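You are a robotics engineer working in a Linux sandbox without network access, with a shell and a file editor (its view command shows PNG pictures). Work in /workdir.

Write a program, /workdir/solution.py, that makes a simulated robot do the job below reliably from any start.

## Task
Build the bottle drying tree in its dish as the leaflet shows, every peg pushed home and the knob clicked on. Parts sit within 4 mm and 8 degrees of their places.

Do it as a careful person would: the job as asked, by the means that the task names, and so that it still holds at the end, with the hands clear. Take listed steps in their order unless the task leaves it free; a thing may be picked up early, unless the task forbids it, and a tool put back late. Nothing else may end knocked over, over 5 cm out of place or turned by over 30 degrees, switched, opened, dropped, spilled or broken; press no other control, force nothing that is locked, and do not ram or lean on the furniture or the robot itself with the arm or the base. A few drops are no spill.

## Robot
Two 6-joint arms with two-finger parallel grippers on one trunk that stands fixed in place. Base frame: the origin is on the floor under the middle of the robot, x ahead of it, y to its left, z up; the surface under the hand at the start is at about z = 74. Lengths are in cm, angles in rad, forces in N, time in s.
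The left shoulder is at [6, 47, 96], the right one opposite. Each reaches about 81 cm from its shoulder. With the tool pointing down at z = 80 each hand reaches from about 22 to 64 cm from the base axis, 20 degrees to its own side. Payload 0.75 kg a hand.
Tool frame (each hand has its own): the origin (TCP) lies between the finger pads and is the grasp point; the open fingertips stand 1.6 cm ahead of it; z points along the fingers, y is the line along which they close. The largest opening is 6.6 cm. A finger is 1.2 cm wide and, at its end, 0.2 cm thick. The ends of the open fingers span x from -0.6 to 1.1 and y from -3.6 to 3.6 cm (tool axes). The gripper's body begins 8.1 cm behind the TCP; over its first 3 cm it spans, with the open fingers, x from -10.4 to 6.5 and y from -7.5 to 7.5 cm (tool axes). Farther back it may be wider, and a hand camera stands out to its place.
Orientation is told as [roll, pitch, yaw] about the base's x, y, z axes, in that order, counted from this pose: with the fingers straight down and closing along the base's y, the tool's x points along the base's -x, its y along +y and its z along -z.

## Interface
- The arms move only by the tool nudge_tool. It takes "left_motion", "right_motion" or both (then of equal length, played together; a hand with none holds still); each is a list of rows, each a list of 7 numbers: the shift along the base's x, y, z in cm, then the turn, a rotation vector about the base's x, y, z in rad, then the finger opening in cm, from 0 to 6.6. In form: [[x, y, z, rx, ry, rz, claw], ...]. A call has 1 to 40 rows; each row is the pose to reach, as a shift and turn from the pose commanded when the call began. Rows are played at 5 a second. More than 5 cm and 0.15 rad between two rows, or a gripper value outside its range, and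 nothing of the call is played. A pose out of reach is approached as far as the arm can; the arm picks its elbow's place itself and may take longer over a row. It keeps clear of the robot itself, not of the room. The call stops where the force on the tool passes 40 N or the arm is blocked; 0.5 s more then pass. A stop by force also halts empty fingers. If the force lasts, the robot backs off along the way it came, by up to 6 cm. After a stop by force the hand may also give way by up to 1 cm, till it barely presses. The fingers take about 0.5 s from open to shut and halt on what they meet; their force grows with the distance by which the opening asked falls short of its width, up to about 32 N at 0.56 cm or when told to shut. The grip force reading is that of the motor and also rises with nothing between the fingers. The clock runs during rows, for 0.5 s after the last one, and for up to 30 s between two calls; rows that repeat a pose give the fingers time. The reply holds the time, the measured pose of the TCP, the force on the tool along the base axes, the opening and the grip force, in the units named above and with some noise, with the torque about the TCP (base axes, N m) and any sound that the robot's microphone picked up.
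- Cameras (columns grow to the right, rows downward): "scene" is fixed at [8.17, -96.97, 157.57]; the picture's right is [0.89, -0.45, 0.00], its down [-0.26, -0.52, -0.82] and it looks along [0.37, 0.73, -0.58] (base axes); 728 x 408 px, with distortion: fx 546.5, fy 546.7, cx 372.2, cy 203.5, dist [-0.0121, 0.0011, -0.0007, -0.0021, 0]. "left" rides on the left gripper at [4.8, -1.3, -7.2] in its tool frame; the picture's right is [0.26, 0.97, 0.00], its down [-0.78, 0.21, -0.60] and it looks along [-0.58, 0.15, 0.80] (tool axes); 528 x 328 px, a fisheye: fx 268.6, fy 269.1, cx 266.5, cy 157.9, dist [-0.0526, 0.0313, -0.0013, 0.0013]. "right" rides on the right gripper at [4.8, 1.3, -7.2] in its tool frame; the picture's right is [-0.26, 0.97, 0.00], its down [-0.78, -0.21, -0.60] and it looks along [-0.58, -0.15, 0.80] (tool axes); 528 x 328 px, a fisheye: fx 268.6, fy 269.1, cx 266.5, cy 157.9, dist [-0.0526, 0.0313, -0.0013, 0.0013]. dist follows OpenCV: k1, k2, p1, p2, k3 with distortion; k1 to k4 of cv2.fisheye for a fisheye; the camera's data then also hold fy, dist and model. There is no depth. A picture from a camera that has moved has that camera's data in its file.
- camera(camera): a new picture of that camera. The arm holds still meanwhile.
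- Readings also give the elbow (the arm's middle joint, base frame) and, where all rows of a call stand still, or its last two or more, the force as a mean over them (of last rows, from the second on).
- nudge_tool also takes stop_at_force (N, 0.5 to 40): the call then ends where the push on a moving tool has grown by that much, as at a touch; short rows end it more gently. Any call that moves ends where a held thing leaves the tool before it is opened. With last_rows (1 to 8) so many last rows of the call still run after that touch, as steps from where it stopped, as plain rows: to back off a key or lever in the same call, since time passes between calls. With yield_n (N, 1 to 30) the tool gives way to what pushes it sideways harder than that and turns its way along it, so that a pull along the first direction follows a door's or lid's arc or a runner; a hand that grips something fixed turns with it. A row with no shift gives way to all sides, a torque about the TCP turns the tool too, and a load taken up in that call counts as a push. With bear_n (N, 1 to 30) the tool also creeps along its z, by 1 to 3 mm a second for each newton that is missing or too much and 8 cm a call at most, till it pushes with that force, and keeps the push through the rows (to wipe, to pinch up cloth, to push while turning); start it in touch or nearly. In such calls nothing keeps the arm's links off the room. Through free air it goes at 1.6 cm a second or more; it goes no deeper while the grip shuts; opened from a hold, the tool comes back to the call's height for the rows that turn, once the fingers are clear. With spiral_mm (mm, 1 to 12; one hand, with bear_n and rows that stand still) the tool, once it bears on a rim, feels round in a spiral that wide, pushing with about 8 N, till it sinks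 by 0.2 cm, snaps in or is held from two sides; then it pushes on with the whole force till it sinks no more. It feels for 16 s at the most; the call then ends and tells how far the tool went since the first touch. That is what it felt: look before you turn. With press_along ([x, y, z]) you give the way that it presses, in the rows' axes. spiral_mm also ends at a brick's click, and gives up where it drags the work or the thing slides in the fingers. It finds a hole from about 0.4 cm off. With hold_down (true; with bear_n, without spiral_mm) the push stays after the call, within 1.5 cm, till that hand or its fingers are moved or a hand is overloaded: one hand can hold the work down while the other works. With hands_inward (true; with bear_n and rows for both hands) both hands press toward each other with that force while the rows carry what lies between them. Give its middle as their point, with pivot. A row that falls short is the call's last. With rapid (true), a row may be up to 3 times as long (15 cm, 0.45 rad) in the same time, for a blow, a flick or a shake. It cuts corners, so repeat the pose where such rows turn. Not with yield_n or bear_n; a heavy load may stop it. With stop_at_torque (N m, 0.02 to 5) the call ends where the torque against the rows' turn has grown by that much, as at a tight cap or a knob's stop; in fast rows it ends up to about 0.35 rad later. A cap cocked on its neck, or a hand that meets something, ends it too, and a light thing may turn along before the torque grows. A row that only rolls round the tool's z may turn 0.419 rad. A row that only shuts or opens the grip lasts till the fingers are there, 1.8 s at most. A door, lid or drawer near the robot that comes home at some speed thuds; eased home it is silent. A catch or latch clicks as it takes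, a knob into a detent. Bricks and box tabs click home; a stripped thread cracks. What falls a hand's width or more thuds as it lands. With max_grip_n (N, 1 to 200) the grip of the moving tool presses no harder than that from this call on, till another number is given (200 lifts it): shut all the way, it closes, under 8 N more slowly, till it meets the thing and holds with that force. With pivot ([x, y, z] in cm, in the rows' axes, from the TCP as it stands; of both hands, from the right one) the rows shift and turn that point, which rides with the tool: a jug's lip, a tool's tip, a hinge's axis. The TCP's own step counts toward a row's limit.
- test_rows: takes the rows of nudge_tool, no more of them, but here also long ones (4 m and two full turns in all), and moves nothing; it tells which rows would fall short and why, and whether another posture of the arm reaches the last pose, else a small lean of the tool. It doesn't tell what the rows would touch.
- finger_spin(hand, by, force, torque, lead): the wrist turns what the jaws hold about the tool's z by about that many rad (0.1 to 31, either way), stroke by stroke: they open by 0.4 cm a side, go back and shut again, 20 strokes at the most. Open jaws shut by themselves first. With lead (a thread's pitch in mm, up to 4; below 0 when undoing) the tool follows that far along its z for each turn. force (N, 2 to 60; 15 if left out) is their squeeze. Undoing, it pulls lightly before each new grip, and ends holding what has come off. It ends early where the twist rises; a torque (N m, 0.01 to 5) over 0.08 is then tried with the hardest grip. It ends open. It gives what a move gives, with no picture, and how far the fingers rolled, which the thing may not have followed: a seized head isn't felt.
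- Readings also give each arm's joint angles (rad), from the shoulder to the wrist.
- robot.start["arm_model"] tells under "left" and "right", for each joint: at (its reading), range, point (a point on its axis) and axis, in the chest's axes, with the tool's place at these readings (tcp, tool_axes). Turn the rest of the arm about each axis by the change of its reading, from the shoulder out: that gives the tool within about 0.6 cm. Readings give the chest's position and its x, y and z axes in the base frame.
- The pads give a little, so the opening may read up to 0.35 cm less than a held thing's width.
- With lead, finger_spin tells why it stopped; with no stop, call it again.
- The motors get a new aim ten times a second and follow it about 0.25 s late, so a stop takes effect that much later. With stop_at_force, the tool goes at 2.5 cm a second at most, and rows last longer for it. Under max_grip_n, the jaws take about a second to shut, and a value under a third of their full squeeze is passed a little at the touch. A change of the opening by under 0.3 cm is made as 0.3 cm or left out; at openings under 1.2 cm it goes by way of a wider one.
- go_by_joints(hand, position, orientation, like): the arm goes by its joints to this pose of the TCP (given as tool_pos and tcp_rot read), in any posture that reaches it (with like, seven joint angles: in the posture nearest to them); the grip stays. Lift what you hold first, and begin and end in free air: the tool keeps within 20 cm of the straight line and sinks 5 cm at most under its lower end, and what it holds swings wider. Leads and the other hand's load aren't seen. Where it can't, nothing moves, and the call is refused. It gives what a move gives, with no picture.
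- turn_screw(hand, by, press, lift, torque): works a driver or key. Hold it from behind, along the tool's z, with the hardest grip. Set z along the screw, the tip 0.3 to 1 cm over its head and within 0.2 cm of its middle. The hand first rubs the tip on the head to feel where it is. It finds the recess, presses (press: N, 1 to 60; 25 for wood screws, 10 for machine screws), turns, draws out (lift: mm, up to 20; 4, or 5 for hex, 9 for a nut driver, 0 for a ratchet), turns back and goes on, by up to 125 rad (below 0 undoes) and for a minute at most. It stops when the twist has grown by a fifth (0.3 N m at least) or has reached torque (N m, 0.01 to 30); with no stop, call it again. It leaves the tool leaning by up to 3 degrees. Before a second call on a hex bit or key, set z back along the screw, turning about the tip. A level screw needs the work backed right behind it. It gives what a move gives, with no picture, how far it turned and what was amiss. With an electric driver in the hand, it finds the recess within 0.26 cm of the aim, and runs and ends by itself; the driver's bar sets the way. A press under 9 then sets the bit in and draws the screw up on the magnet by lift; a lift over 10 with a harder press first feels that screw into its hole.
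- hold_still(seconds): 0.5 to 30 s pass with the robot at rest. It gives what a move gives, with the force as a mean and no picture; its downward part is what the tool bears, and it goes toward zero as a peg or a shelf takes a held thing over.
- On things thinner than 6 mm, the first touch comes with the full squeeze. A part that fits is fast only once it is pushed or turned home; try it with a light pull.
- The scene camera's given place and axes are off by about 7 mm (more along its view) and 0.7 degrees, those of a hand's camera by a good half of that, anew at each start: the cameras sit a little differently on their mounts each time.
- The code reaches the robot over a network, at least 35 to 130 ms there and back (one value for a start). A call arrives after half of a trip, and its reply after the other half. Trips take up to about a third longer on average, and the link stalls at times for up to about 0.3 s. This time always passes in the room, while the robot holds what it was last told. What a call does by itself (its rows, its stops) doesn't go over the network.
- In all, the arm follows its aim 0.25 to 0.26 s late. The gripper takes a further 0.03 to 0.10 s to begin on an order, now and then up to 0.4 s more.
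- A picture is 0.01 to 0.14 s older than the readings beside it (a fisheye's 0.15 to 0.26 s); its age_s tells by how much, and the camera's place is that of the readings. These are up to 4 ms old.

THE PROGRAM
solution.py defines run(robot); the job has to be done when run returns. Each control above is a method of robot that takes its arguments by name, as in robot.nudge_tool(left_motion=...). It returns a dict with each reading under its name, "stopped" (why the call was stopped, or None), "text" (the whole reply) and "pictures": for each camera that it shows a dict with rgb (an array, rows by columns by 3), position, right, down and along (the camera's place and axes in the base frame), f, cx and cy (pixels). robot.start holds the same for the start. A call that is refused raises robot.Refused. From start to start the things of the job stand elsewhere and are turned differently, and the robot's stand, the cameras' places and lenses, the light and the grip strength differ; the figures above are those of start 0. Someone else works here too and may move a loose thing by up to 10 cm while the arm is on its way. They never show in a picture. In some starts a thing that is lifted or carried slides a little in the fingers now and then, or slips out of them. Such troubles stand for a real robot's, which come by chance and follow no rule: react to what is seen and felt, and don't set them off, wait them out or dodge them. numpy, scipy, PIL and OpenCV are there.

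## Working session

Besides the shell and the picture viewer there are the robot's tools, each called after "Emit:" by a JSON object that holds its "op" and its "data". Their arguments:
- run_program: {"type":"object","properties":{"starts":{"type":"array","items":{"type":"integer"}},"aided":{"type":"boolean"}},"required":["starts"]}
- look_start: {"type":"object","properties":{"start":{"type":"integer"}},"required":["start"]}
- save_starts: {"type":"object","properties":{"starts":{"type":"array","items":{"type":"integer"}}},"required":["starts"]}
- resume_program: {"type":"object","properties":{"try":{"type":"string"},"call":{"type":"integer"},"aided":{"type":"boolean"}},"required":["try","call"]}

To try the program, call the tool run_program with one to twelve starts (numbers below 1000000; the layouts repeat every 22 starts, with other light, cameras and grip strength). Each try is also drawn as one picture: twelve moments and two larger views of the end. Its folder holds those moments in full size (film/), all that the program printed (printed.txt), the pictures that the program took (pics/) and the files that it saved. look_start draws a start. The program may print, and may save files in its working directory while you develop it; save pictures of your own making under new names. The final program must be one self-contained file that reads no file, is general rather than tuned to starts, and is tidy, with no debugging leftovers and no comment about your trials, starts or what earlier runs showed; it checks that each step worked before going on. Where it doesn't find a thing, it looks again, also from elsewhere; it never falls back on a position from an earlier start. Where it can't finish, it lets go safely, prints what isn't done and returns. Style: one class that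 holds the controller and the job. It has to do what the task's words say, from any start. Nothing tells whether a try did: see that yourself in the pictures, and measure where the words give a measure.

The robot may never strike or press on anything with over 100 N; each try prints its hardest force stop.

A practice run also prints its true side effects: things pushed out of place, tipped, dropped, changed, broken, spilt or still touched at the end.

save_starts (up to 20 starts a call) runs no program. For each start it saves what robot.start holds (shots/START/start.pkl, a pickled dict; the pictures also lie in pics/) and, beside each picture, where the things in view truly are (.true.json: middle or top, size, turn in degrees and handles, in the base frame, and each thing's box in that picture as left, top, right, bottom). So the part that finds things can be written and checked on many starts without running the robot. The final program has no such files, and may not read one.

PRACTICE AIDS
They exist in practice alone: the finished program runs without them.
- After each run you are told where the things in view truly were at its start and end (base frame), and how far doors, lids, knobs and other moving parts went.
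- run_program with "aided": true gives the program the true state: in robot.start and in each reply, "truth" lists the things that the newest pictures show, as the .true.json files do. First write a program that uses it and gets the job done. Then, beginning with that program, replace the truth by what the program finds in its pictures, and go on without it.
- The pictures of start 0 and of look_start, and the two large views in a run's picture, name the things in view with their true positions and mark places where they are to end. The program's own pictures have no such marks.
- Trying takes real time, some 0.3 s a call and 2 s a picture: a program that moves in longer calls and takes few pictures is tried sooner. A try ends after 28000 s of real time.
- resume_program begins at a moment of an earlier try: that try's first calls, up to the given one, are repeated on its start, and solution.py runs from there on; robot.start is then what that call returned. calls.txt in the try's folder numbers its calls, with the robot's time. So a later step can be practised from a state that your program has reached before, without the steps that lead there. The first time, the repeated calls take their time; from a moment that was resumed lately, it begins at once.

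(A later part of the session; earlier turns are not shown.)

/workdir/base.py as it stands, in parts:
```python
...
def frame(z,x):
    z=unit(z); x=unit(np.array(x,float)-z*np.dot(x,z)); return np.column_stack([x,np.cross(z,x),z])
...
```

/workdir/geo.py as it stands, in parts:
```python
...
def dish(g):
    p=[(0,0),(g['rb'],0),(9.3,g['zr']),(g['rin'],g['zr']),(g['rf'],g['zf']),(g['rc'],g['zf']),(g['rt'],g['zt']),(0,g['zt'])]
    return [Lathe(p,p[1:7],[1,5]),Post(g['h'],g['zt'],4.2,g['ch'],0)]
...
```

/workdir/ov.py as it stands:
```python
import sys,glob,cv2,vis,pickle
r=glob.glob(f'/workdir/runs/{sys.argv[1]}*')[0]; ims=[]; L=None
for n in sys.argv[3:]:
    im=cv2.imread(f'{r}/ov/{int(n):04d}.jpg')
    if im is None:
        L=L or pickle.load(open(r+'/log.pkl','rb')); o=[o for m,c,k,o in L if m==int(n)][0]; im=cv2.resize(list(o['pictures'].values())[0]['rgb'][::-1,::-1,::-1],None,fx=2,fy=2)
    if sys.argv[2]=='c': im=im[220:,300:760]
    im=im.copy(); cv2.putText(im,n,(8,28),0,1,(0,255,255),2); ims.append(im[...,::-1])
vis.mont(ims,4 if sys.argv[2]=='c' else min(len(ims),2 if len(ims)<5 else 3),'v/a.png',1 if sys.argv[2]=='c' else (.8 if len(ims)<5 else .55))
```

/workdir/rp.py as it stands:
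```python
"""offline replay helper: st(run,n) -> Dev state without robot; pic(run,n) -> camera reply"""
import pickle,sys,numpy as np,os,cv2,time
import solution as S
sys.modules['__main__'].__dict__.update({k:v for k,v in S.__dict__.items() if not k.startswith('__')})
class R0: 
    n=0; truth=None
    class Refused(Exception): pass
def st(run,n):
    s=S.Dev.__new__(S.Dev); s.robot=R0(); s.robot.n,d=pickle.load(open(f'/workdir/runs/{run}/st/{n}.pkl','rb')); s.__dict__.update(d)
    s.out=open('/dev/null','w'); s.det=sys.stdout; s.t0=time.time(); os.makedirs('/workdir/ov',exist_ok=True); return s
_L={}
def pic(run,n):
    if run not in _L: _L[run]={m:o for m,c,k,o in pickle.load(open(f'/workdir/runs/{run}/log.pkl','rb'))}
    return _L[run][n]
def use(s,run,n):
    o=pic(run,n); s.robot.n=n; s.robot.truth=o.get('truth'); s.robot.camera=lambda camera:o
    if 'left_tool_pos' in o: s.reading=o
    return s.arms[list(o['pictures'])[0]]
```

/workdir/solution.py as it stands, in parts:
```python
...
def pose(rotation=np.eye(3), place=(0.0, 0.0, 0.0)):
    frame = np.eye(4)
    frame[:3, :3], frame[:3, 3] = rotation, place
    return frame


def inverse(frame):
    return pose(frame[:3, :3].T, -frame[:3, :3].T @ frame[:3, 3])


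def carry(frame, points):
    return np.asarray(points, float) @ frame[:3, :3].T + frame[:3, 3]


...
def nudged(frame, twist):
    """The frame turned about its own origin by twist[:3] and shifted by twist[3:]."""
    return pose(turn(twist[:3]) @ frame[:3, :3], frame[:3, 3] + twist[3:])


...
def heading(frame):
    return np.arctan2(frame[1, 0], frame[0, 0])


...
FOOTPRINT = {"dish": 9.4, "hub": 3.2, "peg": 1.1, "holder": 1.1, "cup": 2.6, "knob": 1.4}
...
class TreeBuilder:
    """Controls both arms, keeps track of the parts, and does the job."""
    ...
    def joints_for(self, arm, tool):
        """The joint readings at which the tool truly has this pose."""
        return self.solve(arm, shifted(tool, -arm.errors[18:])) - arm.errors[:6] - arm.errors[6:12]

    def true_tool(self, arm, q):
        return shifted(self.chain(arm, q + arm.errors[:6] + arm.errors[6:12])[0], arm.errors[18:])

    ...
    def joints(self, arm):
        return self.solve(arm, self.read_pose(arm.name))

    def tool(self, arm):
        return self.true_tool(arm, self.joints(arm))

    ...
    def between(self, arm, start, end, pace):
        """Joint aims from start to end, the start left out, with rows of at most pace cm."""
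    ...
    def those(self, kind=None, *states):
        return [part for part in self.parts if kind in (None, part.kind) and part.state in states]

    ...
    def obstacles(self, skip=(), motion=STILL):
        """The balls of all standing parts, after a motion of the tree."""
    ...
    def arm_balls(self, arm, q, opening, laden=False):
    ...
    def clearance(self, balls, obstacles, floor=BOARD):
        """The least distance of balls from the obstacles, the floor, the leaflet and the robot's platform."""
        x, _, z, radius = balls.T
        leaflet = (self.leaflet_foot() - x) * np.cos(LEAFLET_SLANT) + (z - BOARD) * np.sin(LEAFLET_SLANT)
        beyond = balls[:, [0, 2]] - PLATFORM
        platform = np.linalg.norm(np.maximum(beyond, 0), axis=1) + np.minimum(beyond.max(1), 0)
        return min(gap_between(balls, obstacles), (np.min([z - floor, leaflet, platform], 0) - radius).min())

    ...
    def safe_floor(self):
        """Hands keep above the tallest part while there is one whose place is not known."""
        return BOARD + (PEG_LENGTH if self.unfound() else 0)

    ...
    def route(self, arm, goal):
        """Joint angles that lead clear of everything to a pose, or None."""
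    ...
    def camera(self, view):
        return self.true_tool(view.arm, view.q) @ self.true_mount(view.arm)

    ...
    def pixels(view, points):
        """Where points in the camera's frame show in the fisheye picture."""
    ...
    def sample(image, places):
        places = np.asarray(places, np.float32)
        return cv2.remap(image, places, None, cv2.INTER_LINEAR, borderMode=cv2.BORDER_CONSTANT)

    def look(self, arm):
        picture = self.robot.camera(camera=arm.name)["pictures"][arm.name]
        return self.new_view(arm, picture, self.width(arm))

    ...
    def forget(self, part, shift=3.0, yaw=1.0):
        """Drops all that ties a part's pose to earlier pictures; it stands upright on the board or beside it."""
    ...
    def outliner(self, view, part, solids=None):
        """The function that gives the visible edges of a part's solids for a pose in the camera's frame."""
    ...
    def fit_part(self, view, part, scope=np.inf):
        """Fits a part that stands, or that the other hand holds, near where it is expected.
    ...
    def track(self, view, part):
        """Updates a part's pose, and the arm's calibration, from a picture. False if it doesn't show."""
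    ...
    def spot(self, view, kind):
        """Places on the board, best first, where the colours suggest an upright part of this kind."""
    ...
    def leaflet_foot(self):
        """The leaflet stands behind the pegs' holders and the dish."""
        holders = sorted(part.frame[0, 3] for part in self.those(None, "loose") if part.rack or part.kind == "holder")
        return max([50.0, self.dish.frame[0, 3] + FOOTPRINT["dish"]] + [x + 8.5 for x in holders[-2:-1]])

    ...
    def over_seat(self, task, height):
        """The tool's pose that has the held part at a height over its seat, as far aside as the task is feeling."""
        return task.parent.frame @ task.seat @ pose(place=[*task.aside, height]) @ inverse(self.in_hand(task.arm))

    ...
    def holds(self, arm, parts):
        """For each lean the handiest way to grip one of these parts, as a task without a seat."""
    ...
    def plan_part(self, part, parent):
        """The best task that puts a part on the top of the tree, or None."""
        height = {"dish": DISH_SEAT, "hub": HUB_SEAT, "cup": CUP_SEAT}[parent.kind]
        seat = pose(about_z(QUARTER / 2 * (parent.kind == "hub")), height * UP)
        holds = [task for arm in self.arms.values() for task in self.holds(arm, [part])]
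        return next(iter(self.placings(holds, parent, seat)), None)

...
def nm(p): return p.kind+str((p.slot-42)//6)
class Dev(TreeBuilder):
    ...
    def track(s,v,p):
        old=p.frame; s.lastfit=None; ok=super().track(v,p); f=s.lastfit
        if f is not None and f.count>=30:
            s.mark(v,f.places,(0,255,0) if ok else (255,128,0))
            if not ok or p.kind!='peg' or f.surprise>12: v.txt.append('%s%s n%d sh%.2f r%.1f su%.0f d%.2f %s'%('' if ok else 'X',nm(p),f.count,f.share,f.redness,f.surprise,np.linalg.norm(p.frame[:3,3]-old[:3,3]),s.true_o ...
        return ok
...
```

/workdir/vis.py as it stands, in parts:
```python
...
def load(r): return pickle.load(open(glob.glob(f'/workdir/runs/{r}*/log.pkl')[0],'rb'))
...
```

```bash
cd /workdir && python3 - <<'E'
import json,glob,pickle
for k in range(20):
    seen={}
    for f in glob.glob(f'/workdir/shots/{k}/pics/*.true.json'):
        for t in json.load(open(f))['things']:
            n=t['name'].split()[-1]
            if n in('cup','knob'): seen[n]=(t['centre'],t['tilt'])
    print(k,seen)
L=pickle.load(open('runs/029_start0/log.pkl','rb'))
for n,c,k,o in L[:12]:
    print(n,k,[(t['name'].split()[-1],t['centre'],t['tilt']) for t in o.get('truth') or [] if t['name'].split()[-1] in('cup','knob')])
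E
grep -n "cup" runs/0*_start0/printed.txt | head
```

```text
0 {}
1 {}
2 {}
3 {}
4 {}
5 {}
6 {}
7 {}
8 {'cup': ([32.7, -13.0, 77.4], 0)}
9 {}
10 {}
11 {}
12 {}
13 {}
14 {}
15 {}
16 {}
17 {}
18 {}
19 {}
5 {'camera': 'left'} []
7 {'camera': 'left'} []
9 {'camera': 'left'} []
11 {'camera': 'left'} []
14 {'camera': 'right'} [('cup', [32.7, -12.4, 76.8], 21)]
16 {'camera': 'right'} []
18 {'camera': 'right'} []
20 {'camera': 'right'} [('cup', [32.7, -12.4, 76.8], 21)]
22 {'camera': 'right'} [('cup', [32.7, -12.4, 76.8], 21)]
24 {'camera': 'right'} [('cup', [32.7, -12.4, 76.8], 21)]
26 {'camera': 'right'} [('cup', [32.7, -12.4, 76.8], 21)]
28 {'camera': 'left'} []
```

View /workdir/start0/pics/000_scene.png

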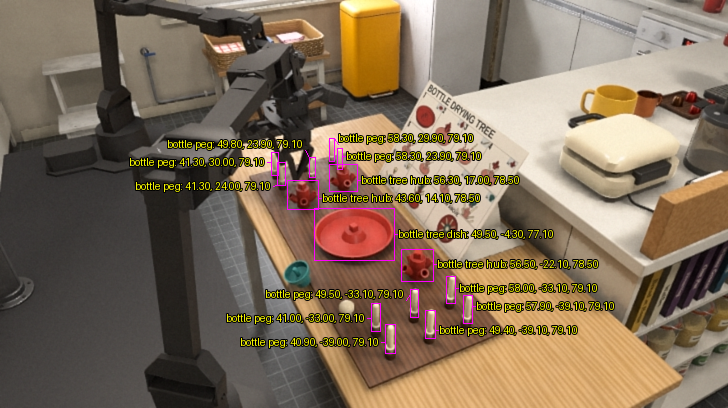

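```bash
cd /workdir && cat > t.py <<'E'
from rp import *
from solution import *
s=st('029_start0',449)
a=s.arms['right']; q={'right':s.joints_for(a,a.way_out),'left':s.joints(s.arms['left'])}
s.joints=lambda arm:q[arm.name]
a.way_out=None
t=s.plan_part(a.load.part,[p for p in s.built if p.kind=='hub'][-1])
goal=s.over_seat(t,5.6)
R=s.route(a,goal)
print('start',s.true_tool(a,q['right'])[:3,3],'stations',[s.true_tool(a,x)[:3,3] for x in R])
ob=s.obstacles()
P=[q['right']]
for x in R: P+=s.between(a,P[-1],x,3.5)
for x in P:
    b=s.arm_balls(a,x,1.5,True); print(s.true_tool(a,x)[:3,3],'%.1f'%s.clearance(b,ob))
print(s.safe_floor(),[ (nm(p),p.state) for p in s.built])
print(s.tool(s.arms['left'])[:3,3])
E
python3 t.py; sed -n '450,453p' runs/029_start0/calls.txt; ls runs/029_start0/film
```

```text
start [ 56.14 -21.79  85.58] stations [array([ 45.77,  -3.73, 101.52])]
[ 56.14 -21.79  85.58] 2.7
[ 55.55 -19.04  87.41] 4.5
[ 54.74 -16.41  89.3 ] 3.7
[ 53.71 -13.9   91.25] 3.1
[ 52.48 -11.53  93.24] 0.8
[51.06 -9.31 95.27] -0.7
[49.46 -7.26 97.33] -0.1
[47.7  -5.4  99.42] 2.1
[ 45.77  -3.73 101.52] 3.5
83.2 [('hub14', 'built'), ('peg5', 'built'), ('peg2', 'built'), ('peg7', 'built'), ('peg3', 'built'), ('hub15', 'built'), ('peg10', 'built'), ('peg4', 'built'), ('peg9', 'built'), ('peg6', 'built')]
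[41.84  6.02 92.8 ]
450 789.2 s nudge_tool
451 794.6 s nudge_tool
452 797.2 s nudge_tool
453 797.3 s camera
00_0s.png
01_40s.png
02_78s.png
03_132s.png
04_186s.png
05_261s.png
06_365s.png
07_508s.png
08_663s.png
09_816s.png
10_955s.png
11_1079s.png
```

```bash
cd /workdir && grep -E "assemble|move@|search" runs/029_start4/dev.txt | cut -c1-170; grep -E "assemble|move@|search" runs/029_start6/dev.txt | cut -c1-170; cat > t.py <<'E'
from rp import *
from solution import *
for run,n in (('029_start4',443),('029_start6',594)):
    s=st(run,n)
    hub=[p for p in s.built if p.kind=='hub'][-1]
    print(run,[(nm(p),p.state,p.frame[:2,3]) for p in s.those('peg','loose','missing','glimpsed','held')],s.leaflet_foot(),s.dish.frame[:3,3],np.degrees(heading(hub.frame)))
    for a in s.arms.values():
        H=s.holds(a,s.those('peg','loose')); print(a.name,[(nm(t.part),round(t.cost,1)) for t in H])
E
python3 t.py
```

```text
[58] search: unfound [] dish0(38 9) hub13(42 27) hub14(42 -8) hub15(24 25) cup16(33 -5) knob17(23 -13)
[73] assemble@72 r hub14 c0.2 t=127
[113] assemble@112 l peg1 c0.1 r peg8 c0.1 t=201
[156] move@140 l lean 0.0 by -89 turned -86 (37.8 9.5) T(0.4 0.2 -0.1)y0 true yaws -176 93
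[169] assemble@168 l peg2 c0.1 r peg9 c0.1 t=313
[208] assemble@207 l hub13 c0.0 t=390
[249] assemble@248 l peg3 c0.1 r peg10 c0.5 t=466
[300] move@282 l lean 0.0 by 120 turned 31 (37.0 9.3) T(0.5 0.2 -0.1)y-0 true yaws -60 -150 -102
[313] assemble@312 l peg7 c0.1 r peg11 c0.2 t=596
[353] assemble@352 l hub15 c0.0 t=676
[400] move@382 l lean 0.0 by -32 turned 4 (37.4 9.7) T(0.6 0.3 -0.1)y0 true yaws -87 -177 -134 1
[413] assemble@412 l peg5 c0.1 r peg12 c0.1 t=788
[78] search: unfound ['peg12'] dish0(43 -13) hub13(38 -33) hub14(42 9) hub15(26 -4) cup16(26 -15) knob17(40 16)
[92] assemble@91 r hub14 c0.0 t=153
[132] move@118 r lean 0.0 by 0 turned -2 (42.4 -12.2) T(-0.2 -0.2 -0.1)y-1 true yaws -91 -92
[145] assemble@144 l peg5 c0.5 r peg1 c0.1 t=243
[191] move@175 r lean 0.0 by -77 turned -77 (41.3 -11.1) T(-0.2 -0.2 -0.1)y-1 true yaws -167 -167
[204] assemble@203 l peg6 c0.2 r peg2 c0.1 t=355
[244] assemble@243 r hub13 c0.0 t=430
[288] move@271 r lean 0.0 by 43 turned -36 (41.6 -10.6) T(-0.3 -0.2 -0.1)y-1 true yaws -127 -126 -171
[339] search: unfound [] dish0(42 -11) hub15(26 -4) cup16(26 -15) knob17(25 -30)
[339] assemble@300 l peg8 c0.2 r peg7 c0.1 t=593
[372] assemble@372 l peg8 c0.1 r peg7 c0.1 t=654
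[399] assemble@399 l peg8 c0.1 r peg7 c0.1 t=698
[444] move@427 r lean 0.0 by 83 turned 44 (41.6 -10.6) T(-0.2 -0.1 -0.1)y-0 true yaws -47 -47 -91
[457] assemble@456 l peg10 c0.1 r peg11 c0.1 t=803
[497] assemble@496 r hub15 c0.0 t=879
[537] assemble@536 l peg9 c0.0 r peg3 c0.3 t=950
[566] assemble@566 l peg9 c0.1 r peg3 c0.4 t=1010
029_start4 [('peg4', 'loose', array([26.39, 43.74])), ('peg6', 'loose', array([58.  , 72.77]))] 52.08230006394154 [37.32  9.6  74.92] 2.5740792541157664
left [('peg4', np.float64(0.1)), ('peg4', np.float64(0.1)), ('peg4', np.float64(0.2)), ('peg4', np.float64(0.4))]
right []
029_start6 [('peg4', 'loose', array([ 31.08, -47.13])), ('peg12', 'loose', array([58.71, 53.28]))] 57.23514213729663 [ 41.64 -10.57  74.89] -137.8085277869639
left []
right [('peg4', np.float64(0.1)), ('peg4', np.float64(0.1)), ('peg4', np.float64(0.2)), ('peg4', np.float64(0.3))]
```

```bash
cd /workdir && grep -n "peg6" runs/029_start4/det.txt | head -8 | cut -c1-250; grep -n "peg12" runs/029_start6/det.txt | head -12 | cut -c1-250; awk 'BEGIN{p=0} /^\[288\]/{p=1} /^\[445\]/{p=0} p' runs/029_start6/dev.txt | cut -c1-200;  awk 'BEGIN{p=0} /^\[537\]/{p=1} /^\[594\]/{p=0} p' runs/029_start6/dev.txt | cut -c1-200
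```

```text
19:[30]   see l dish0 n480 sh0.92 r1.0 su4 d0.10 T(0.5 0.1 -0.0) | hub15 n372 sh0.81 r1.0 su1 d0.13 T(0.3 0.2 0.1)y0 | cup16 n116 sh0.85 r0.0 su1 d0.20 T(0.5 -0.2 -0.1) | +peg2(34 38) n110 sh0.88 su0 | +peg3(36 44) n107 sh0.87 su0 | -peg4(39 38) n103
20:[32]   see l dish0 n90 sh0.93 r0.2 su0 d0.04 T(0.5 0.1 -0.0) | hub15 n223 sh0.87 r1.0 su1 d0.06 T(0.4 0.2 0.0)y0 | hub13 n232 sh0.85 r1.0 su3 d0.20 T(0.5 0.2 -0.0)y-0 | -peg6(66 25) n105 sh0.42 su0 | -peg6(36 29) n90 sh0.28 su1 | -peg6(52 17) n106
21:[34]   see l dish0 n106 sh0.94 r1.0 su1 d0.00 T(0.5 0.1 -0.0) | hub15 n107 sh0.77 r1.0 su0 d0.02 T(0.4 0.2 0.0)y0 | -peg6(20 74) n102 sh0.39 su2 | -peg6(21 77) n90 sh0.49 su2 | -peg6(51 70) n103 sh0.61 su1 | +peg6(59 76) n103 sh0.73 su4 | -peg7(63
23:[38]   see l peg6 n137 sh0.60 r0.0 su14 d2.15 T? | -peg7(59 107) n104 sh0.47 su1 | -peg7(57 102) n104 sh0.47 su2 | +peg7(53 72) n58 sh0.72 su3
24:[40]   see l Xpeg7 n138 sh0.41 r0.0 su4 d0.00  | Xpeg6 n121 sh0.40 r0.0 su2 d0.00  | -peg7(57 90) n104 sh0.36 su1 | -peg7(58 94) n105 sh0.49 su7 | -peg7(29 91) n103 sh0.40 su1 | -peg7(63 101) n105 sh0.51 su4 | -peg7(72 55) n96 sh0.42 su1 | -peg7(2
36:[60]   see r dish0 n351 sh0.92 r1.0 su2 d0.03 T(-0.3 -0.1 -0.1) | hub13 n326 sh0.83 r0.9 su0 d0.01 T(-0.4 -0.2 -0.0)y0 | -peg12(37 -36) n126 sh0.30 su1 | -peg12(42 -43) n53 sh0.58 su5 | +peg12(72 -35) n106 sh0.68 su2
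37:[62]   see r Xpeg12 n99 sh0.25 r0.0 su1 d0.00  | -peg12(72 -32) n100 sh0.45 su1 | -peg12(67 -24) n90 sh0.59 su0
38:[62]   gone peg12 glimpsed (75 -35)
39:[64]   see r dish0 n409 sh0.89 r1.0 su1 d0.02 T(-0.3 -0.1 -0.1) | -peg12(61 -30) n100 sh0.14 su1 | -peg12(72 -30) n103 sh0.33 su1
40:[66]   see r dish0 n93 sh0.98 r0.5 su0 d0.00 T(-0.3 -0.1 -0.1) | hub13 n83 sh0.88 r0.8 su0 d0.00 T(-0.4 -0.2 -0.0)y0 | -peg12(41 -42) n109 sh0.85 su0 | -peg12(58 -23) n81 sh0.00 su3 | -peg12(54 -24) n102 sh0.35 su1
41:[68]   see r dish0 n475 sh0.96 r1.0 su4 d0.01 T(-0.3 -0.1 -0.1) | hub13 n97 sh0.89 r0.4 su0 d0.01 T(-0.4 -0.2 -0.0)y0 | hub15 n199 sh0.86 r1.0 su7 d0.08 T(-0.3 0.1 -0.0)y-1 | -peg12(69 -35) n103 sh0.40 su1 | -peg12(71 -36) n95 sh0.43 su1 | -peg12(
42:[70]   see r dish0 n372 sh0.81 r1.0 su1 d0.02 T(-0.2 -0.1 -0.1) | hub13 n263 sh0.88 r1.0 su2 d0.02 T(-0.3 -0.2 -0.0)y-0 | -peg12(44 -47) n58 sh0.45 su3 | -peg12(41 -41) n99 sh0.87 su1 | -peg12(58 -31) n55 sh0.20 su1 | -peg12(21 -23) n96 sh0.52 su1
43:[72]   see r dish0 n493 sh0.94 r1.0 su2 d0.03 T(-0.2 -0.1 -0.1) | hub15 n212 sh0.93 r1.0 su1 d0.02 T(-0.3 0.1 -0.0)y-1 | cup16 n219 sh0.92 r0.0 su17 d0.08  | hub13 n250 sh0.88 r1.0 su2 d0.00 T(-0.3 -0.2 -0.0)y-0 | -peg12(33 -34) n101 sh0.44 su2 | 
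44:[74]   see r dish0 n362 sh0.74 r1.0 su1 d0.01 T(-0.2 -0.1 -0.1) | hub13 n240 sh0.89 r1.0 su1 d0.01 T(-0.3 -0.2 -0.0)y-0 | cup16 n198 sh0.94 r0.0 su7 d0.02  | -peg12(23 -30) n123 sh0.29 su2 | -peg12(55 -33) n95 sh0.60 su1 | -peg12(58 -34) n91 sh0.5
45:[76]   see l dish0 n337 sh0.96 r0.8 su4 d0.01 T(-0.2 -0.1 -0.1) | hub14 n265 sh0.92 r1.0 su1 d0.01 T(-0.1 0.0 -0.0)y-0 | hub15 n273 sh0.88 r1.0 su1 d0.02 T(-0.2 0.1 -0.0)y-1 | -peg12(23 -1) n72 sh0.56 su1
46:[78]   see l -peg12(35 15) n47 sh0.66 su1 | -peg12(54 62) n88 sh0.49 su0 | -peg12(72 4) n103 sh0.50 su4 | -peg12(51 59) n90 sh0.43 su3 | -peg12(55 -4) n104 sh0.55 su1 | -peg12(59 -7) n104 sh0.50 su1
47:[78] search: unfound ['peg12'] dish0(43 -13) hub13(38 -33) hub14(42 9) hub15(26 -4) cup16(26 -15) knob17(40 16)
[288] move@271 r lean 0.0 by 43 turned -36 (41.6 -10.6) T(-0.3 -0.2 -0.1)y-1 true yaws -127 -126 -171
[290]   gone knob17 loose (40 16)
[335]   gone knob17 glimpsed (41 16)
[339] search: unfound [] dish0(42 -11) hub15(26 -4) cup16(26 -15) knob17(25 -30)
[339] assemble@300 l peg8 c0.2 r peg7 c0.1 t=593
[365]   press True (0.04 -0.01 1.85)(-0.04 -0.09 1.94) -> 21N (0.06 0.15 -0.48)(-0.01 -0.03 -0.45)
[368]   leave -0.34 -0.34
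[372]   seat peg8(0.00 0.04 0.21) peg7(-0.02 -0.01 0.56) PROUD 
[372] assemble@372 l peg8 c0.1 r peg7 c0.1 t=654
[392]   press True (0.03 0.09 0.08)(-0.04 0.07 0.45) -> 24N (0.03 0.16 -0.62)(-0.15 -0.04 -0.45)
[395]   leave -0.44 -0.32
[399]   seat peg8(0.03 0.01 0.20) peg7(-0.01 -0.00 0.42) PROUD 
[399] assemble@399 l peg8 c0.1 r peg7 c0.1 t=698
[420]   press True (0.04 0.07 0.10)(-0.02 -0.06 0.38) -> 24N (0.09 0.11 -0.45)(-0.22 -0.07 -0.48)
[422]   load left peg8 ['LOAD n130 sh0.82 su11 (1 -1 0)(-0.23 0.04 -0.24)']
[423]   leave -0.23 -0.33
[427]   seat peg8(0.03 0.02 0.17) peg7(0.00 -0.02 0.29) 
[444] move@427 r lean 0.0 by 83 turned 44 (41.6 -10.6) T(-0.2 -0.1 -0.1)y-0 true yaws -47 -47 -91
[457] assemble@456 l peg10 c0.1 r peg11 c0.1 t=803
[479]   press True (0.06 0.13 2.09)(0.04 0.22 1.85) -> 15N (0.09 0.15 -0.15)(0.10 -0.09 -0.24)
[482]   leave -0.03 -0.08
[486]   seat peg10(0.03 0.02 0.21) peg11(0.02 -0.01 0.14) 
[497] assemble@496 r hub15 c0.0 t=879
[517]   press True (-0.03 -0.05 1.70) -> 4N (0.08 0.04 0.16)
[520]   leave 0.21
[524]   seat hub15(0.03 0.00 0.09) T(-0.2 -0.2 -0.0)y-1
[536]   got l peg9 off (-0.17 0.14 0.27) (-0 -0 -0) w 1.05
[537] assemble@536 l peg9 c0.0 r peg3 c0.3 t=950
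[559]   press True (0.04 0.06 1.74)(-0.08 0.05 1.84) -> 21N (0.01 0.15 -0.48)(0.05 -0.00 -0.40)
[562]   leave -0.36 -0.29
[566]   seat peg9(0.02 0.02 0.25) peg3(0.02 0.02 0.37) PROUD 
[566] assemble@566 l peg9 c0.1 r peg3 c0.4 t=1010
[587]   press True (0.01 -0.14 -0.01)(-0.04 0.16 0.38) -> 24N (-0.06 -0.04 -0.54)(-0.08 0.15 -0.64)
[589]   load left peg9 ['LOAD n120 sh0.83 su11 (1 -1 0)(-0.10 -0.04 -0.30)']
[590]   load right peg3 ['LOAD n110 sh0.81 su14 (-0 -0 0)(-0.29 -0.02 -0.24)']
[590]   leave -0.20 -0.31
[594]   seat peg9(0.01 -0.01 0.24) peg3(0.01 -0.00 0.09) 
[594] TROUBLE no peg can be brought to its seat step/add_pegs/need
[594] TROUBLE no peg can be brought to its seat step/add_pegs/need
[594] TROUBLE no peg can be brought to its seat step/add_pegs/need
[594] TROUBLE no peg can be brought to its seat step/add_pegs/need
[594] TROUBLE no peg can be brought to its seat step/add_pegs/need
[594] TROUBLE no peg can be brought to its seat step/add_pegs/need
[594] END t=1056 real 2396 {'peg': 2, 'cup': 1, 'knob': 1} pegs 10 proud max 0.06 z(81.1 86.5 91.9) true yaws -47 -47 -93 -138 dish moved 2.1 43
[537] assemble@536 l peg9 c0.0 r peg3 c0.3 t=950
[559]   press True (0.04 0.06 1.74)(-0.08 0.05 1.84) -> 21N (0.01 0.15 -0.48)(0.05 -0.00 -0.40)
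[562]   leave -0.36 -0.29
[566]   seat peg9(0.02 0.02 0.25) peg3(0.02 0.02 0.37) PROUD 
[566] assemble@566 l peg9 c0.1 r peg3 c0.4 t=1010
[587]   press True (0.01 -0.14 -0.01)(-0.04 0.16 0.38) -> 24N (-0.06 -0.04 -0.54)(-0.08 0.15 -0.64)
[589]   load left peg9 ['LOAD n120 sh0.83 su11 (1 -1 0)(-0.10 -0.04 -0.30)']
[590]   load right peg3 ['LOAD n110 sh0.81 su14 (-0 -0 0)(-0.29 -0.02 -0.24)']
[590]   leave -0.20 -0.31
```

```bash
cd /workdir && grep -E "search|gone" runs/029_start10/dev.txt | cut -c1-200; awk 'BEGIN{p=0} /^\[64[0-9]\]/{p=1} /^\[668\]/{p=0} p' runs/029_start10/det.txt | cut -c1-220; echo; grep -E "search|gone|seat|TROU" runs/029_start8/dev.txt | cut -c1-150; rm -f v/a.png; python3 ov.py 029_start10 f $(grep -E "^\[(64[5-9]|65[0-9])\] +see" runs/029_start10/det.txt | sed 's/^\[\([0-9]*\).*/\1/' | head -4)
```

```text
[44]   gone peg7 glimpsed (59 -8)
[52]   gone peg7 glimpsed (72 -21)
[66] search: unfound [] dish0(48 -3) hub13(31 8) hub14(51 18) hub15(31 -5) cup16(46 -21) knob17(51 25)
[642]   see r cup16 n401 sh0.80 r0.0 su4 d0.19  | hub15 n107 sh0.92 r0.4 su6 d0.12 T(-0.1 0.4 -0.1)y0
[643]   see l hub15 n165 sh0.75 r0.8 su3 d0.04 T(-0.2 0.4 -0.1)y0 | cup16 n219 sh0.85 r0.0 su15 d0.08  | hub13 n59 sh0.71 r1.0 su1 d0.03 T(-0.3 0.4 -0.1)y1
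[643]   seat cup16(0.02 0.02 0.14) 
[643]   STEP t=1143 real 2554
[643]   take left knob17 lean 0.80
[645]   see l Xknob17 n103 sh0.31 r0.0 su4 d0.00 
[646]   see l knob17 n90 sh0.67 r0.0 su10 d1.78 
[650]   see l knob17 n119 sh0.61 r0.0 su1 d0.05 
[654]   grip [0.0]
[655] TROUBLE the fingers did not get the knob step/add_part/take
[655]   STEP t=1163 real 2575
[656]   take left knob17 lean 0.80
[658]   see l knob17 n101 sh0.65 r0.0 su1 d0.04 
[661]   see l knob17 n119 sh0.61 r0.0 su0 d0.02 
[665]   grip [0.0]
[666] TROUBLE the fingers did not get the knob step/add_part/take
[666]   STEP t=1180 real 2596
[667]   take left knob17 lean 0.80
[669]   see l knob17 n101 sh0.65 r0.0 su1 d0.02 
[672]   see l knob17 n119 sh0.57 r0.0 su0 d0.02 
[676]   grip [0.0]
[677] TROUBLE the fingers did not get the knob step/add_part/take
[677]   STEP t=1196 real 2614
[678]   take left knob17 lean 0.80
[680]   see l knob17 n101 sh0.67 r0.0 su2 d0.02 
[683]   see l knob17 n120 sh0.58 r0.0 su1 d0.02 
[687]   grip [0.0]
[688] TROUBLE the fingers did not get the knob step/add_part/take
[688]   STEP t=1213 real 2631
[689]   take left knob17 lean 0.80
[691]   see l knob17 n101 sh0.67 r0.0 su2 d0.02 
[694]   see l knob17 n120 sh0.65 r0.0 su0 d0.01 
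[698]   grip [0.0]
[699] TROUBLE the fingers did not get the knob step/add_part/take
[699]   STEP t=1229 real 2646
[700]   take left knob17 lean 0.80
[702]   see l knob17 n101 sh0.63 r0.0 su0 d0.01 
[705]   see l knob17 n120 sh0.57 r0.0 su0 d0.01 
[709]   grip [0.0]
[710] TROUBLE the fingers did not get the knob step/add_part/take
[710] END t=1246 real 2664 {'knob': 1} pegs 12 proud max 0.04 z(81.1 86.5 91.9) true yaws -86 -176 -132 3 dish moved 0.4 3

[36]   gone peg7 glimpsed (71 100)
[38]   gone peg8 glimpsed (65 99)
[74]   gone peg7 glimpsed (47 -43)
[86] search: unfound ['peg7'] dish0(48 -8) hub13(52 9) hub14(31 10) hub15(31 -24) cup16(33 -13) knob17(43 65)
[96] search: unfound [] dish0(48 -8) hub13(52 9) hub14(31 10) hub15(31 -24) cup16(33 -13) knob17(43 65)
[133]   seat hub13(-0.02 -0.03 0.02) T(0.2 0.5 -0.1)y0
[190]   seat peg1(-0.00 0.02 0.17) peg7(0.04 0.00 0.14) 
[249]   seat peg2(0.02 0.02 0.14) peg8(0.02 -0.02 0.17) 
[287]   seat hub14(-0.01 0.02 0.05) T(0.1 0.5 -0.1)y1
[348]   seat peg3(0.02 0.02 0.17) peg9(0.00 -0.01 0.50) PROUD 
[375]   seat peg3(0.03 0.02 0.20) peg9(-0.01 -0.01 0.51) PROUD 
[403]   seat peg3(0.03 0.02 0.16) peg9(-0.00 -0.01 0.42) PROUD 
[463]   seat peg4(0.03 0.04 0.20) peg10(0.04 -0.00 0.13) 
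[501]   seat hub15(-0.01 0.02 0.04) T(0.1 0.4 -0.1)y1
[546]   seat peg5(-0.02 0.03 0.18) peg11(0.00 -0.02 0.14) 
[609]   seat peg6(0.02 0.01 0.11) peg12(0.02 -0.02 0.27) 
[689]   seat cup16(0.02 -0.01 0.12) 
[692] TROUBLE the knob is not where it was step/add_part/<genexpr>/relay/take/expect
[699]   gone knob17 glimpsed (52 82)
[709] search: unfound [] dish0(46 -6) knob17(34 95)
[712] TROUBLE the knob is not where it was step/add_part/take/expect
[733] search: unfound [] dish0(46 -6) knob17(44 -31)
[770]   seat knob17(0.03 0.03 0.02) 
```

View /workdir/v/a.png

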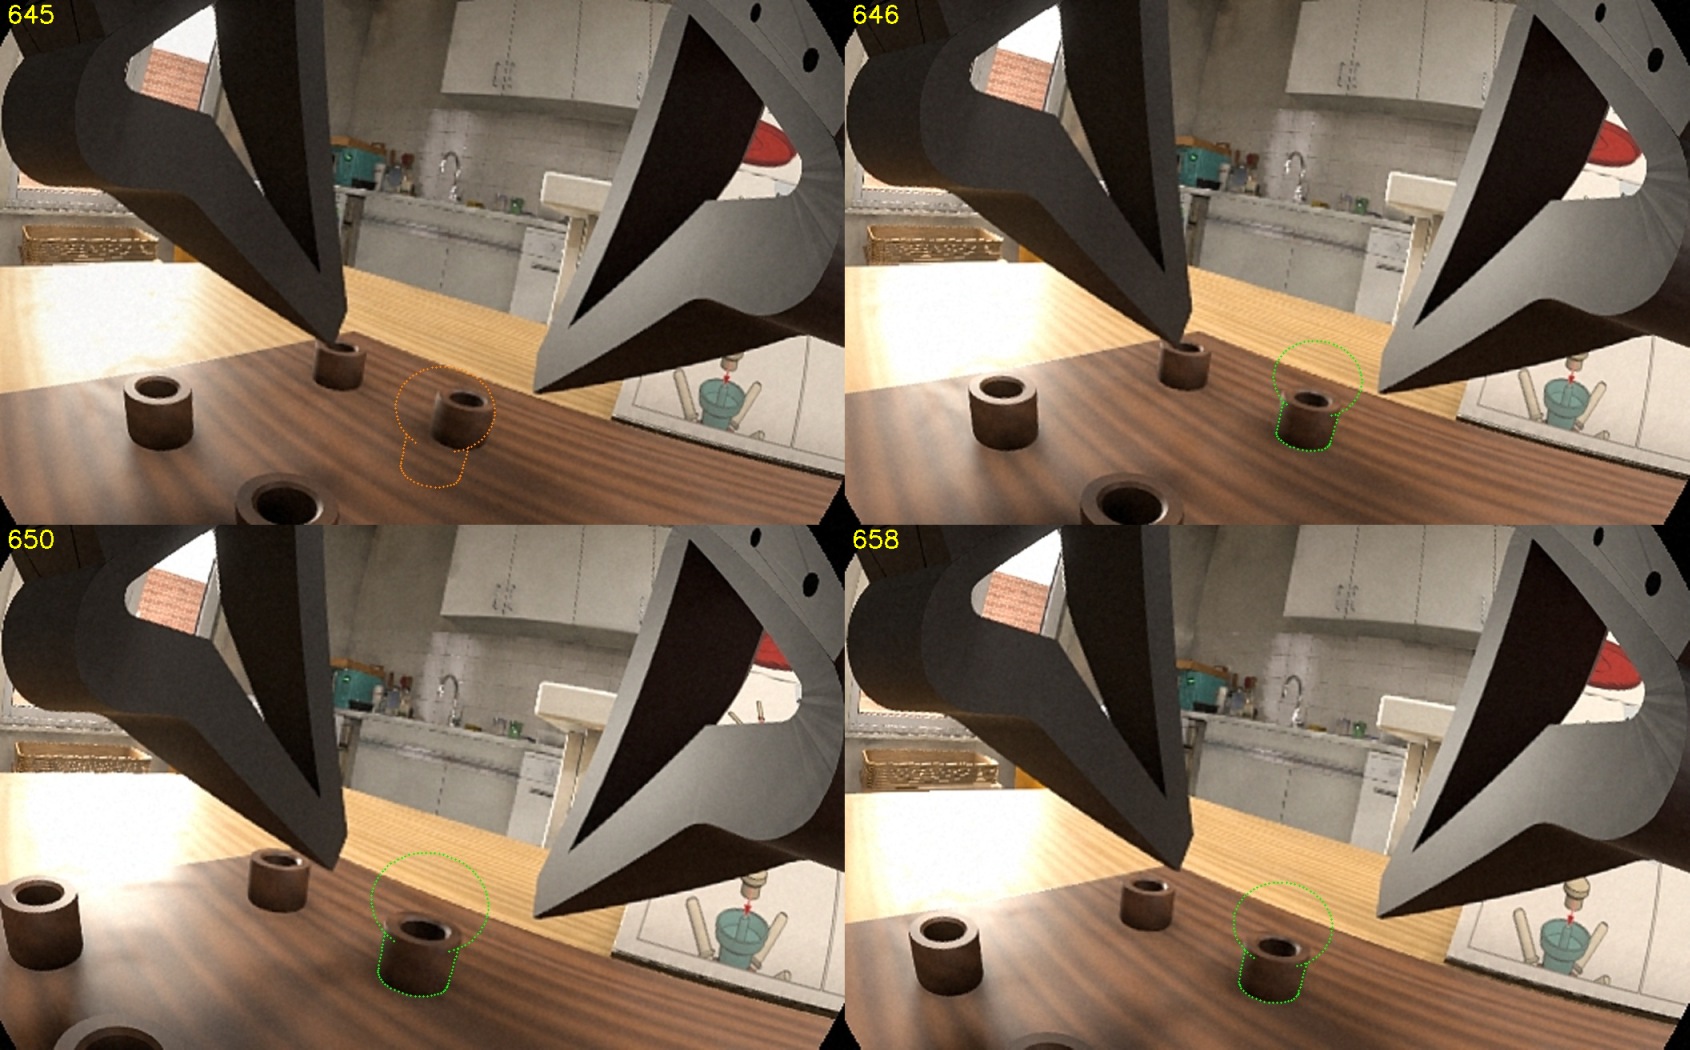

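```bash
cd /workdir
grep -l LOST runs/*/dev.txt; grep -B3 -A3 LOST runs/025_start11/dev.txt | cut -c1-200; grep -h "load " runs/029_start*/dev.txt runs/025_start*/dev.txt | grep -v "peg" | cut -c1-150 | head -20; cat layouts.py | head -30
```

```text
runs/025_start11/dev.txt
[42] search: unfound [] dish0(57 -1) hub13(62 17) hub14(62 -19) hub15(50 20) cup16(52 -19) knob17(73 7)
[52] assemble@51 l hub13 c0.6 t=88
[54]   !! stopped in row 5 (left hand): the held thing left the tool; the commanded pose is now the measured one None
[55]   LOST hub13 (59 11 90)
[55] TROUBLE a part slipped out of the fingers step/add_part/assemble/line_up/travel/through/perform
[59] search: unfound [] dish0(57 -1) hub13(61 15) hub14(62 -19) hub15(50 20) cup16(52 -19) knob17(73 7)
[69] assemble@68 l hub13 c0.6 t=118
--
[319]   leave -0.01 -0.03
[323]   seat peg9(0.01 0.01 0.00) peg4(0.00 -0.01 0.26) 
[334]   !! stopped in row 23 (right hand): the held thing left the tool; the commanded pose is now the measured one None
[335]   LOST hub14 (54 -2 91)
[335] TROUBLE a part slipped out of the fingers step/add_pegs/turn_tree/move_tree/through/perform
[353] move@335 r lean 0.6 by 60 turned -35 (54.4 -3.2) T(0.1 -0.4 -0.1)y-0 true yaws -96 -5 -50
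[362]   got r hub14 off (0.21 -0.10 0.24) (0 -0 0) w 1.48
[363]   !! stopped in row 18 (right hand): the held thing left the tool; the commanded pose is now the measured one None
[364]   LOST hub14 (54 -3 92)
[364] TROUBLE a part slipped out of the fingers step/add_pegs/turn_tree/move_tree/through/perform
[375]   got r hub14 off (0.33 0.01 0.29) (0 0 -0) w 1.48
[376]   !! stopped in row 15 (right hand): the held thing left the tool; the commanded pose is now the measured one None
[377]   LOST hub14 (54 -2 92)
[377] TROUBLE a part slipped out of the fingers step/add_pegs/turn_tree/move_tree/through/perform
[396] TROUBLE the hub is not where it was step/add_pegs/turn_tree/move_tree/expect
[396] END t=724 real 1305 {'hub': 1, 'peg': 6, 'cup': 1, 'knob': 1} pegs 12 proud max 33.70 z(78.5 81.1 86.5) true yaws -59 31 -12 dish moved 3.9 31
[260]   load right hub14 ['LOAD n369 sh0.70 su3 (1 1 -0)(0.54 -0.03 0.00)']
[605]   load right knob17 ['LOAD n91 sh0.64 su2 (0 -1 -0)(0.13 0.04 -0.32)']
[633]   load right knob17 ['LOAD n91 sh0.65 su2 (0 -5 -1)(-0.10 -0.04 0.10)']
[409]   load right hub14 ['LOAD n412 sh0.83 su12 (0 -0 0)(0.24 -0.01 0.35)']
import json,glob,numpy as np,pickle
def layout(n):
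    T={}
    for f in glob.glob(f'/workdir/shots/{n}/pics/*.true.json'):
        for t in json.load(open(f))['things']: T[(t['name'].split()[-1],*np.round(t['centre'][:2]))]=t
    return [(k[0],t['centre'][0],t['centre'][1],t['yaw']) for k,t in T.items()]
if __name__=='__main__':
    for n in range(20):
        L=layout(n); P=np.array([l[1:3] for l in L if l[0]=='peg'])
        print(n,len(P),P.min(0),P.max(0),[(l[0][0],*l[1:]) for l in L if l[0]!='peg'])
```

```bash
cd /workdir && cat > ph.py <<'E'
from rp import *
from solution import *
import glob,copy
rows=[]
for run in sys.argv[2:]:
    cps=sorted(int(os.path.basename(f)[:-4]) for f in glob.glob(f'runs/{run}/st/*.pkl'))
    L=pickle.load(open(f'runs/{run}/log.pkl','rb'))
    c0=[c for c in cps if st(run,c).those(None,'held')][0]
    true={k:[] for k in('peg','knob','cup','hub')}
    for n,c,k,o in L:
        for t in o.get('truth') or []:
            k=t['name'].split()[-1]
            if k in true and t['centre'][2]<79.3 and (n<c0 or k in('knob','cup')): true[k].append(t['centre'][:2])
    for c in cps:
        s=st(run,c)
        for p in s.those(None,'held'):
            if p.kind in('knob','cup') and not true[p.kind]: true[p.kind].append(p.frame[:2,3])
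    s0=st(run,c0); s0.det=open('/dev/null','w')
    off=np.array([t['centre'][:2] for n,c,k,o in L[:20] for t in o.get('truth') or [] if t['name'].endswith('dish')][0])-s0.dish.frame[:2,3]
    for n,c,k,o in L:
        if n>=min(c0,100) or n<12: continue
        s=st(run,c0); s.det=s0.det
        for a in s.arms.values(): a.load=None
        for p in s.parts[1:]: p.state='missing'
        a=use(s,run,n); s.reading=dict(s.reading); s.reading[a.name+'_width']=6.6
        s.arm_balls=lambda *a,**k:np.array([[0,0,0,1.]])
        v=s.look(a); TreeBuilder.track(s,v,s.dish); cam=s.camera(v)
        for kind in('peg','knob','cup'):
            p=s.those(kind,'missing')[0]
            for place in s.spot(v,kind)[:10]:
                p.frame=pose(place=place); s.forget(p)
                f=s.fit_part(v,p,1.2+FOOTPRINT[kind]/4)
                if not(f and f.count>=30 and f.share>.5 and f.surprise<20): continue
                fr=nudged(inverse(cam)@p.frame,f.twist); w=(cam@fr)[:3,3]
                pts,_=s.outliner(v,p)(fr)
                if len(pts)<5: continue
                core=pts*[.5,.5,1]
                if kind=='peg': core=core[core[:,2]>2.7]
                if kind=='knob': core=pts[pts[:,2]>1.4]*[.6,.6,.6]+[0,0,.4*2.31]
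                if len(core)<3: continue
                rgb=s.sample(v.image,s.pixels(v,carry(fr,core))[None])[0]
                d=min([np.linalg.norm(w[:2]+off-t) for t in true[kind]]+[99])
                rows.append(dict(run=run,n=n,kind=kind,w=w,d=d,dist=np.linalg.norm(fr[:3,3]),count=f.count,share=f.share,su=f.surprise,rgb=rgb,known=bool(true[kind]),med=np.median(v.image[v.clear>0],0)))
    print(run,len(rows),flush=True)
pickle.dump(rows,open(sys.argv[1],'wb'))
E
(python3 ph.py ph1.pkl 029_start0 029_start1 029_start3 029_start4 025_start9 025_start11 > ph1.txt 2>&1 & python3 ph.py ph2.pkl 029_start6 029_start7 029_start8 029_start10 025_start15 025_start19 > ph2.txt 2>&1; wait); cat ph1.txt ph2.txt | tail -20
```

```text
029_start0 221
029_start1 339
029_start3 478
029_start4 619
025_start9 759
025_start11 838
029_start6 195
029_start7 308
029_start8 518
029_start10 682
025_start15 793
025_start19 982
```

```bash
cd /workdir && cat > ph3.py <<'E'
import pickle,numpy as np,cv2
R=pickle.load(open('ph1.pkl','rb'))+pickle.load(open('ph2.pkl','rb'))
import matplotlib
E
python3 -c "import matplotlib" 2>&1; cat > ph3.py <<'E'
import pickle,numpy as np,cv2
R=pickle.load(open('ph1.pkl','rb'))+pickle.load(open('ph2.pkl','rb'))
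def plot(X,Y,T,xl,yl,name):
    im=np.full((400,500,3),255,np.uint8)
    for x,y,t in sorted(zip(X,Y,T),key=lambda e:-e[2]): cv2.circle(im,(int((x-xl[0])/(xl[1]-xl[0])*500),int(400-(y-yl[0])/(yl[1]-yl[0])*400)),2,(0,160,0) if t else (0,0,255),-1)
    cv2.putText(im,f'{name} x{xl} y{yl}',(4,14),0,.45,(0,0,0),1); cv2.rectangle(im,(0,0),(499,399),(0,0,0)); return im
out=[]
for kind in('peg','knob','cup'):
    r=[x for x in R if x['kind']==kind and x['known']]
    T=[x['d']<1.5+x['dist']*.03 for x in r]; print(kind,len(r),sum(T))
    m=np.array([np.median(np.log(x['rgb']+12),0) for x in r]); sh=[x['share'] for x in r]
    out.append(np.hstack([plot([x['dist'] for x in r],sh,T,(0,80),(.5,1),kind+' dist/share'),plot(m[:,0]-m[:,1],m[:,1]-m[:,2],T,(-.8,.5) if kind=='cup' else (-.2,.5),(-.2,.6),'r-g / g-b'),plot(np.exp(m[:,1])-12,sh,T,(0,256),(.5,1),'green/share')]))
cv2.imwrite('v/a.png',np.vstack(out))
E
python3 ph3.py
```

```text
Traceback (most recent call last):
  File "<string>", line 1, in <module>
    import matplotlib
ModuleNotFoundError: No module named 'matplotlib'
peg 998 789Traceback (most recent call last):
  File "/workdir/ph3.py", line 12, in <module>
    out.append(np.hstack([plot([x['dist'] for x in r],sh,T,(0,80),(.5,1),kind+' dist/share'),plot(m[:,0]-m[:,1],m[:,1]-m[:,2],T,(-.8,.5) if kind=='cup' else (-.2,.5),(-.2,.6),'r-g / g-b'),plot(np.exp(m[:,1])-12,sh,T,(0,256),(.5,1),'green/share')]))
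                          ~~~~^^^^^^^^^^^^^^^^^^^^^^^^^^^^^^^^^^^^^^^^^^^^^^^^^^^^^^^^^^^^^^
  File "/workdir/ph3.py", line 5, in plot
    for x,y,t in sorted(zip(X,Y,T),key=lambda e:-e[2]): cv2.circle(im,(int((x-xl[0])/(xl[1]-xl[0])*500),int(400-(y-yl[0])/(yl[1]-yl[0])*400)),2,(0,160,0) if t else (0,0,255),-1)
                 ~~~~~~^^^^^^^^^^^^^^^^^^^^^^^^^^^^^^^
  File "/workdir/ph3.py", line 5, in <lambda>
    for x,y,t in sorted(zip(X,Y,T),key=lambda e:-e[2]): cv2.circle(im,(int((x-xl[0])/(xl[1]-xl[0])*500),int(400-(y-yl[0])/(yl[1]-yl[0])*400)),2,(0,160,0) if t else (0,0,255),-1)
                                                ^^^^^
TypeError: The numpy boolean negative, the `-` operator, is not supported, use the `~` operator or the logical_not function instead.
```

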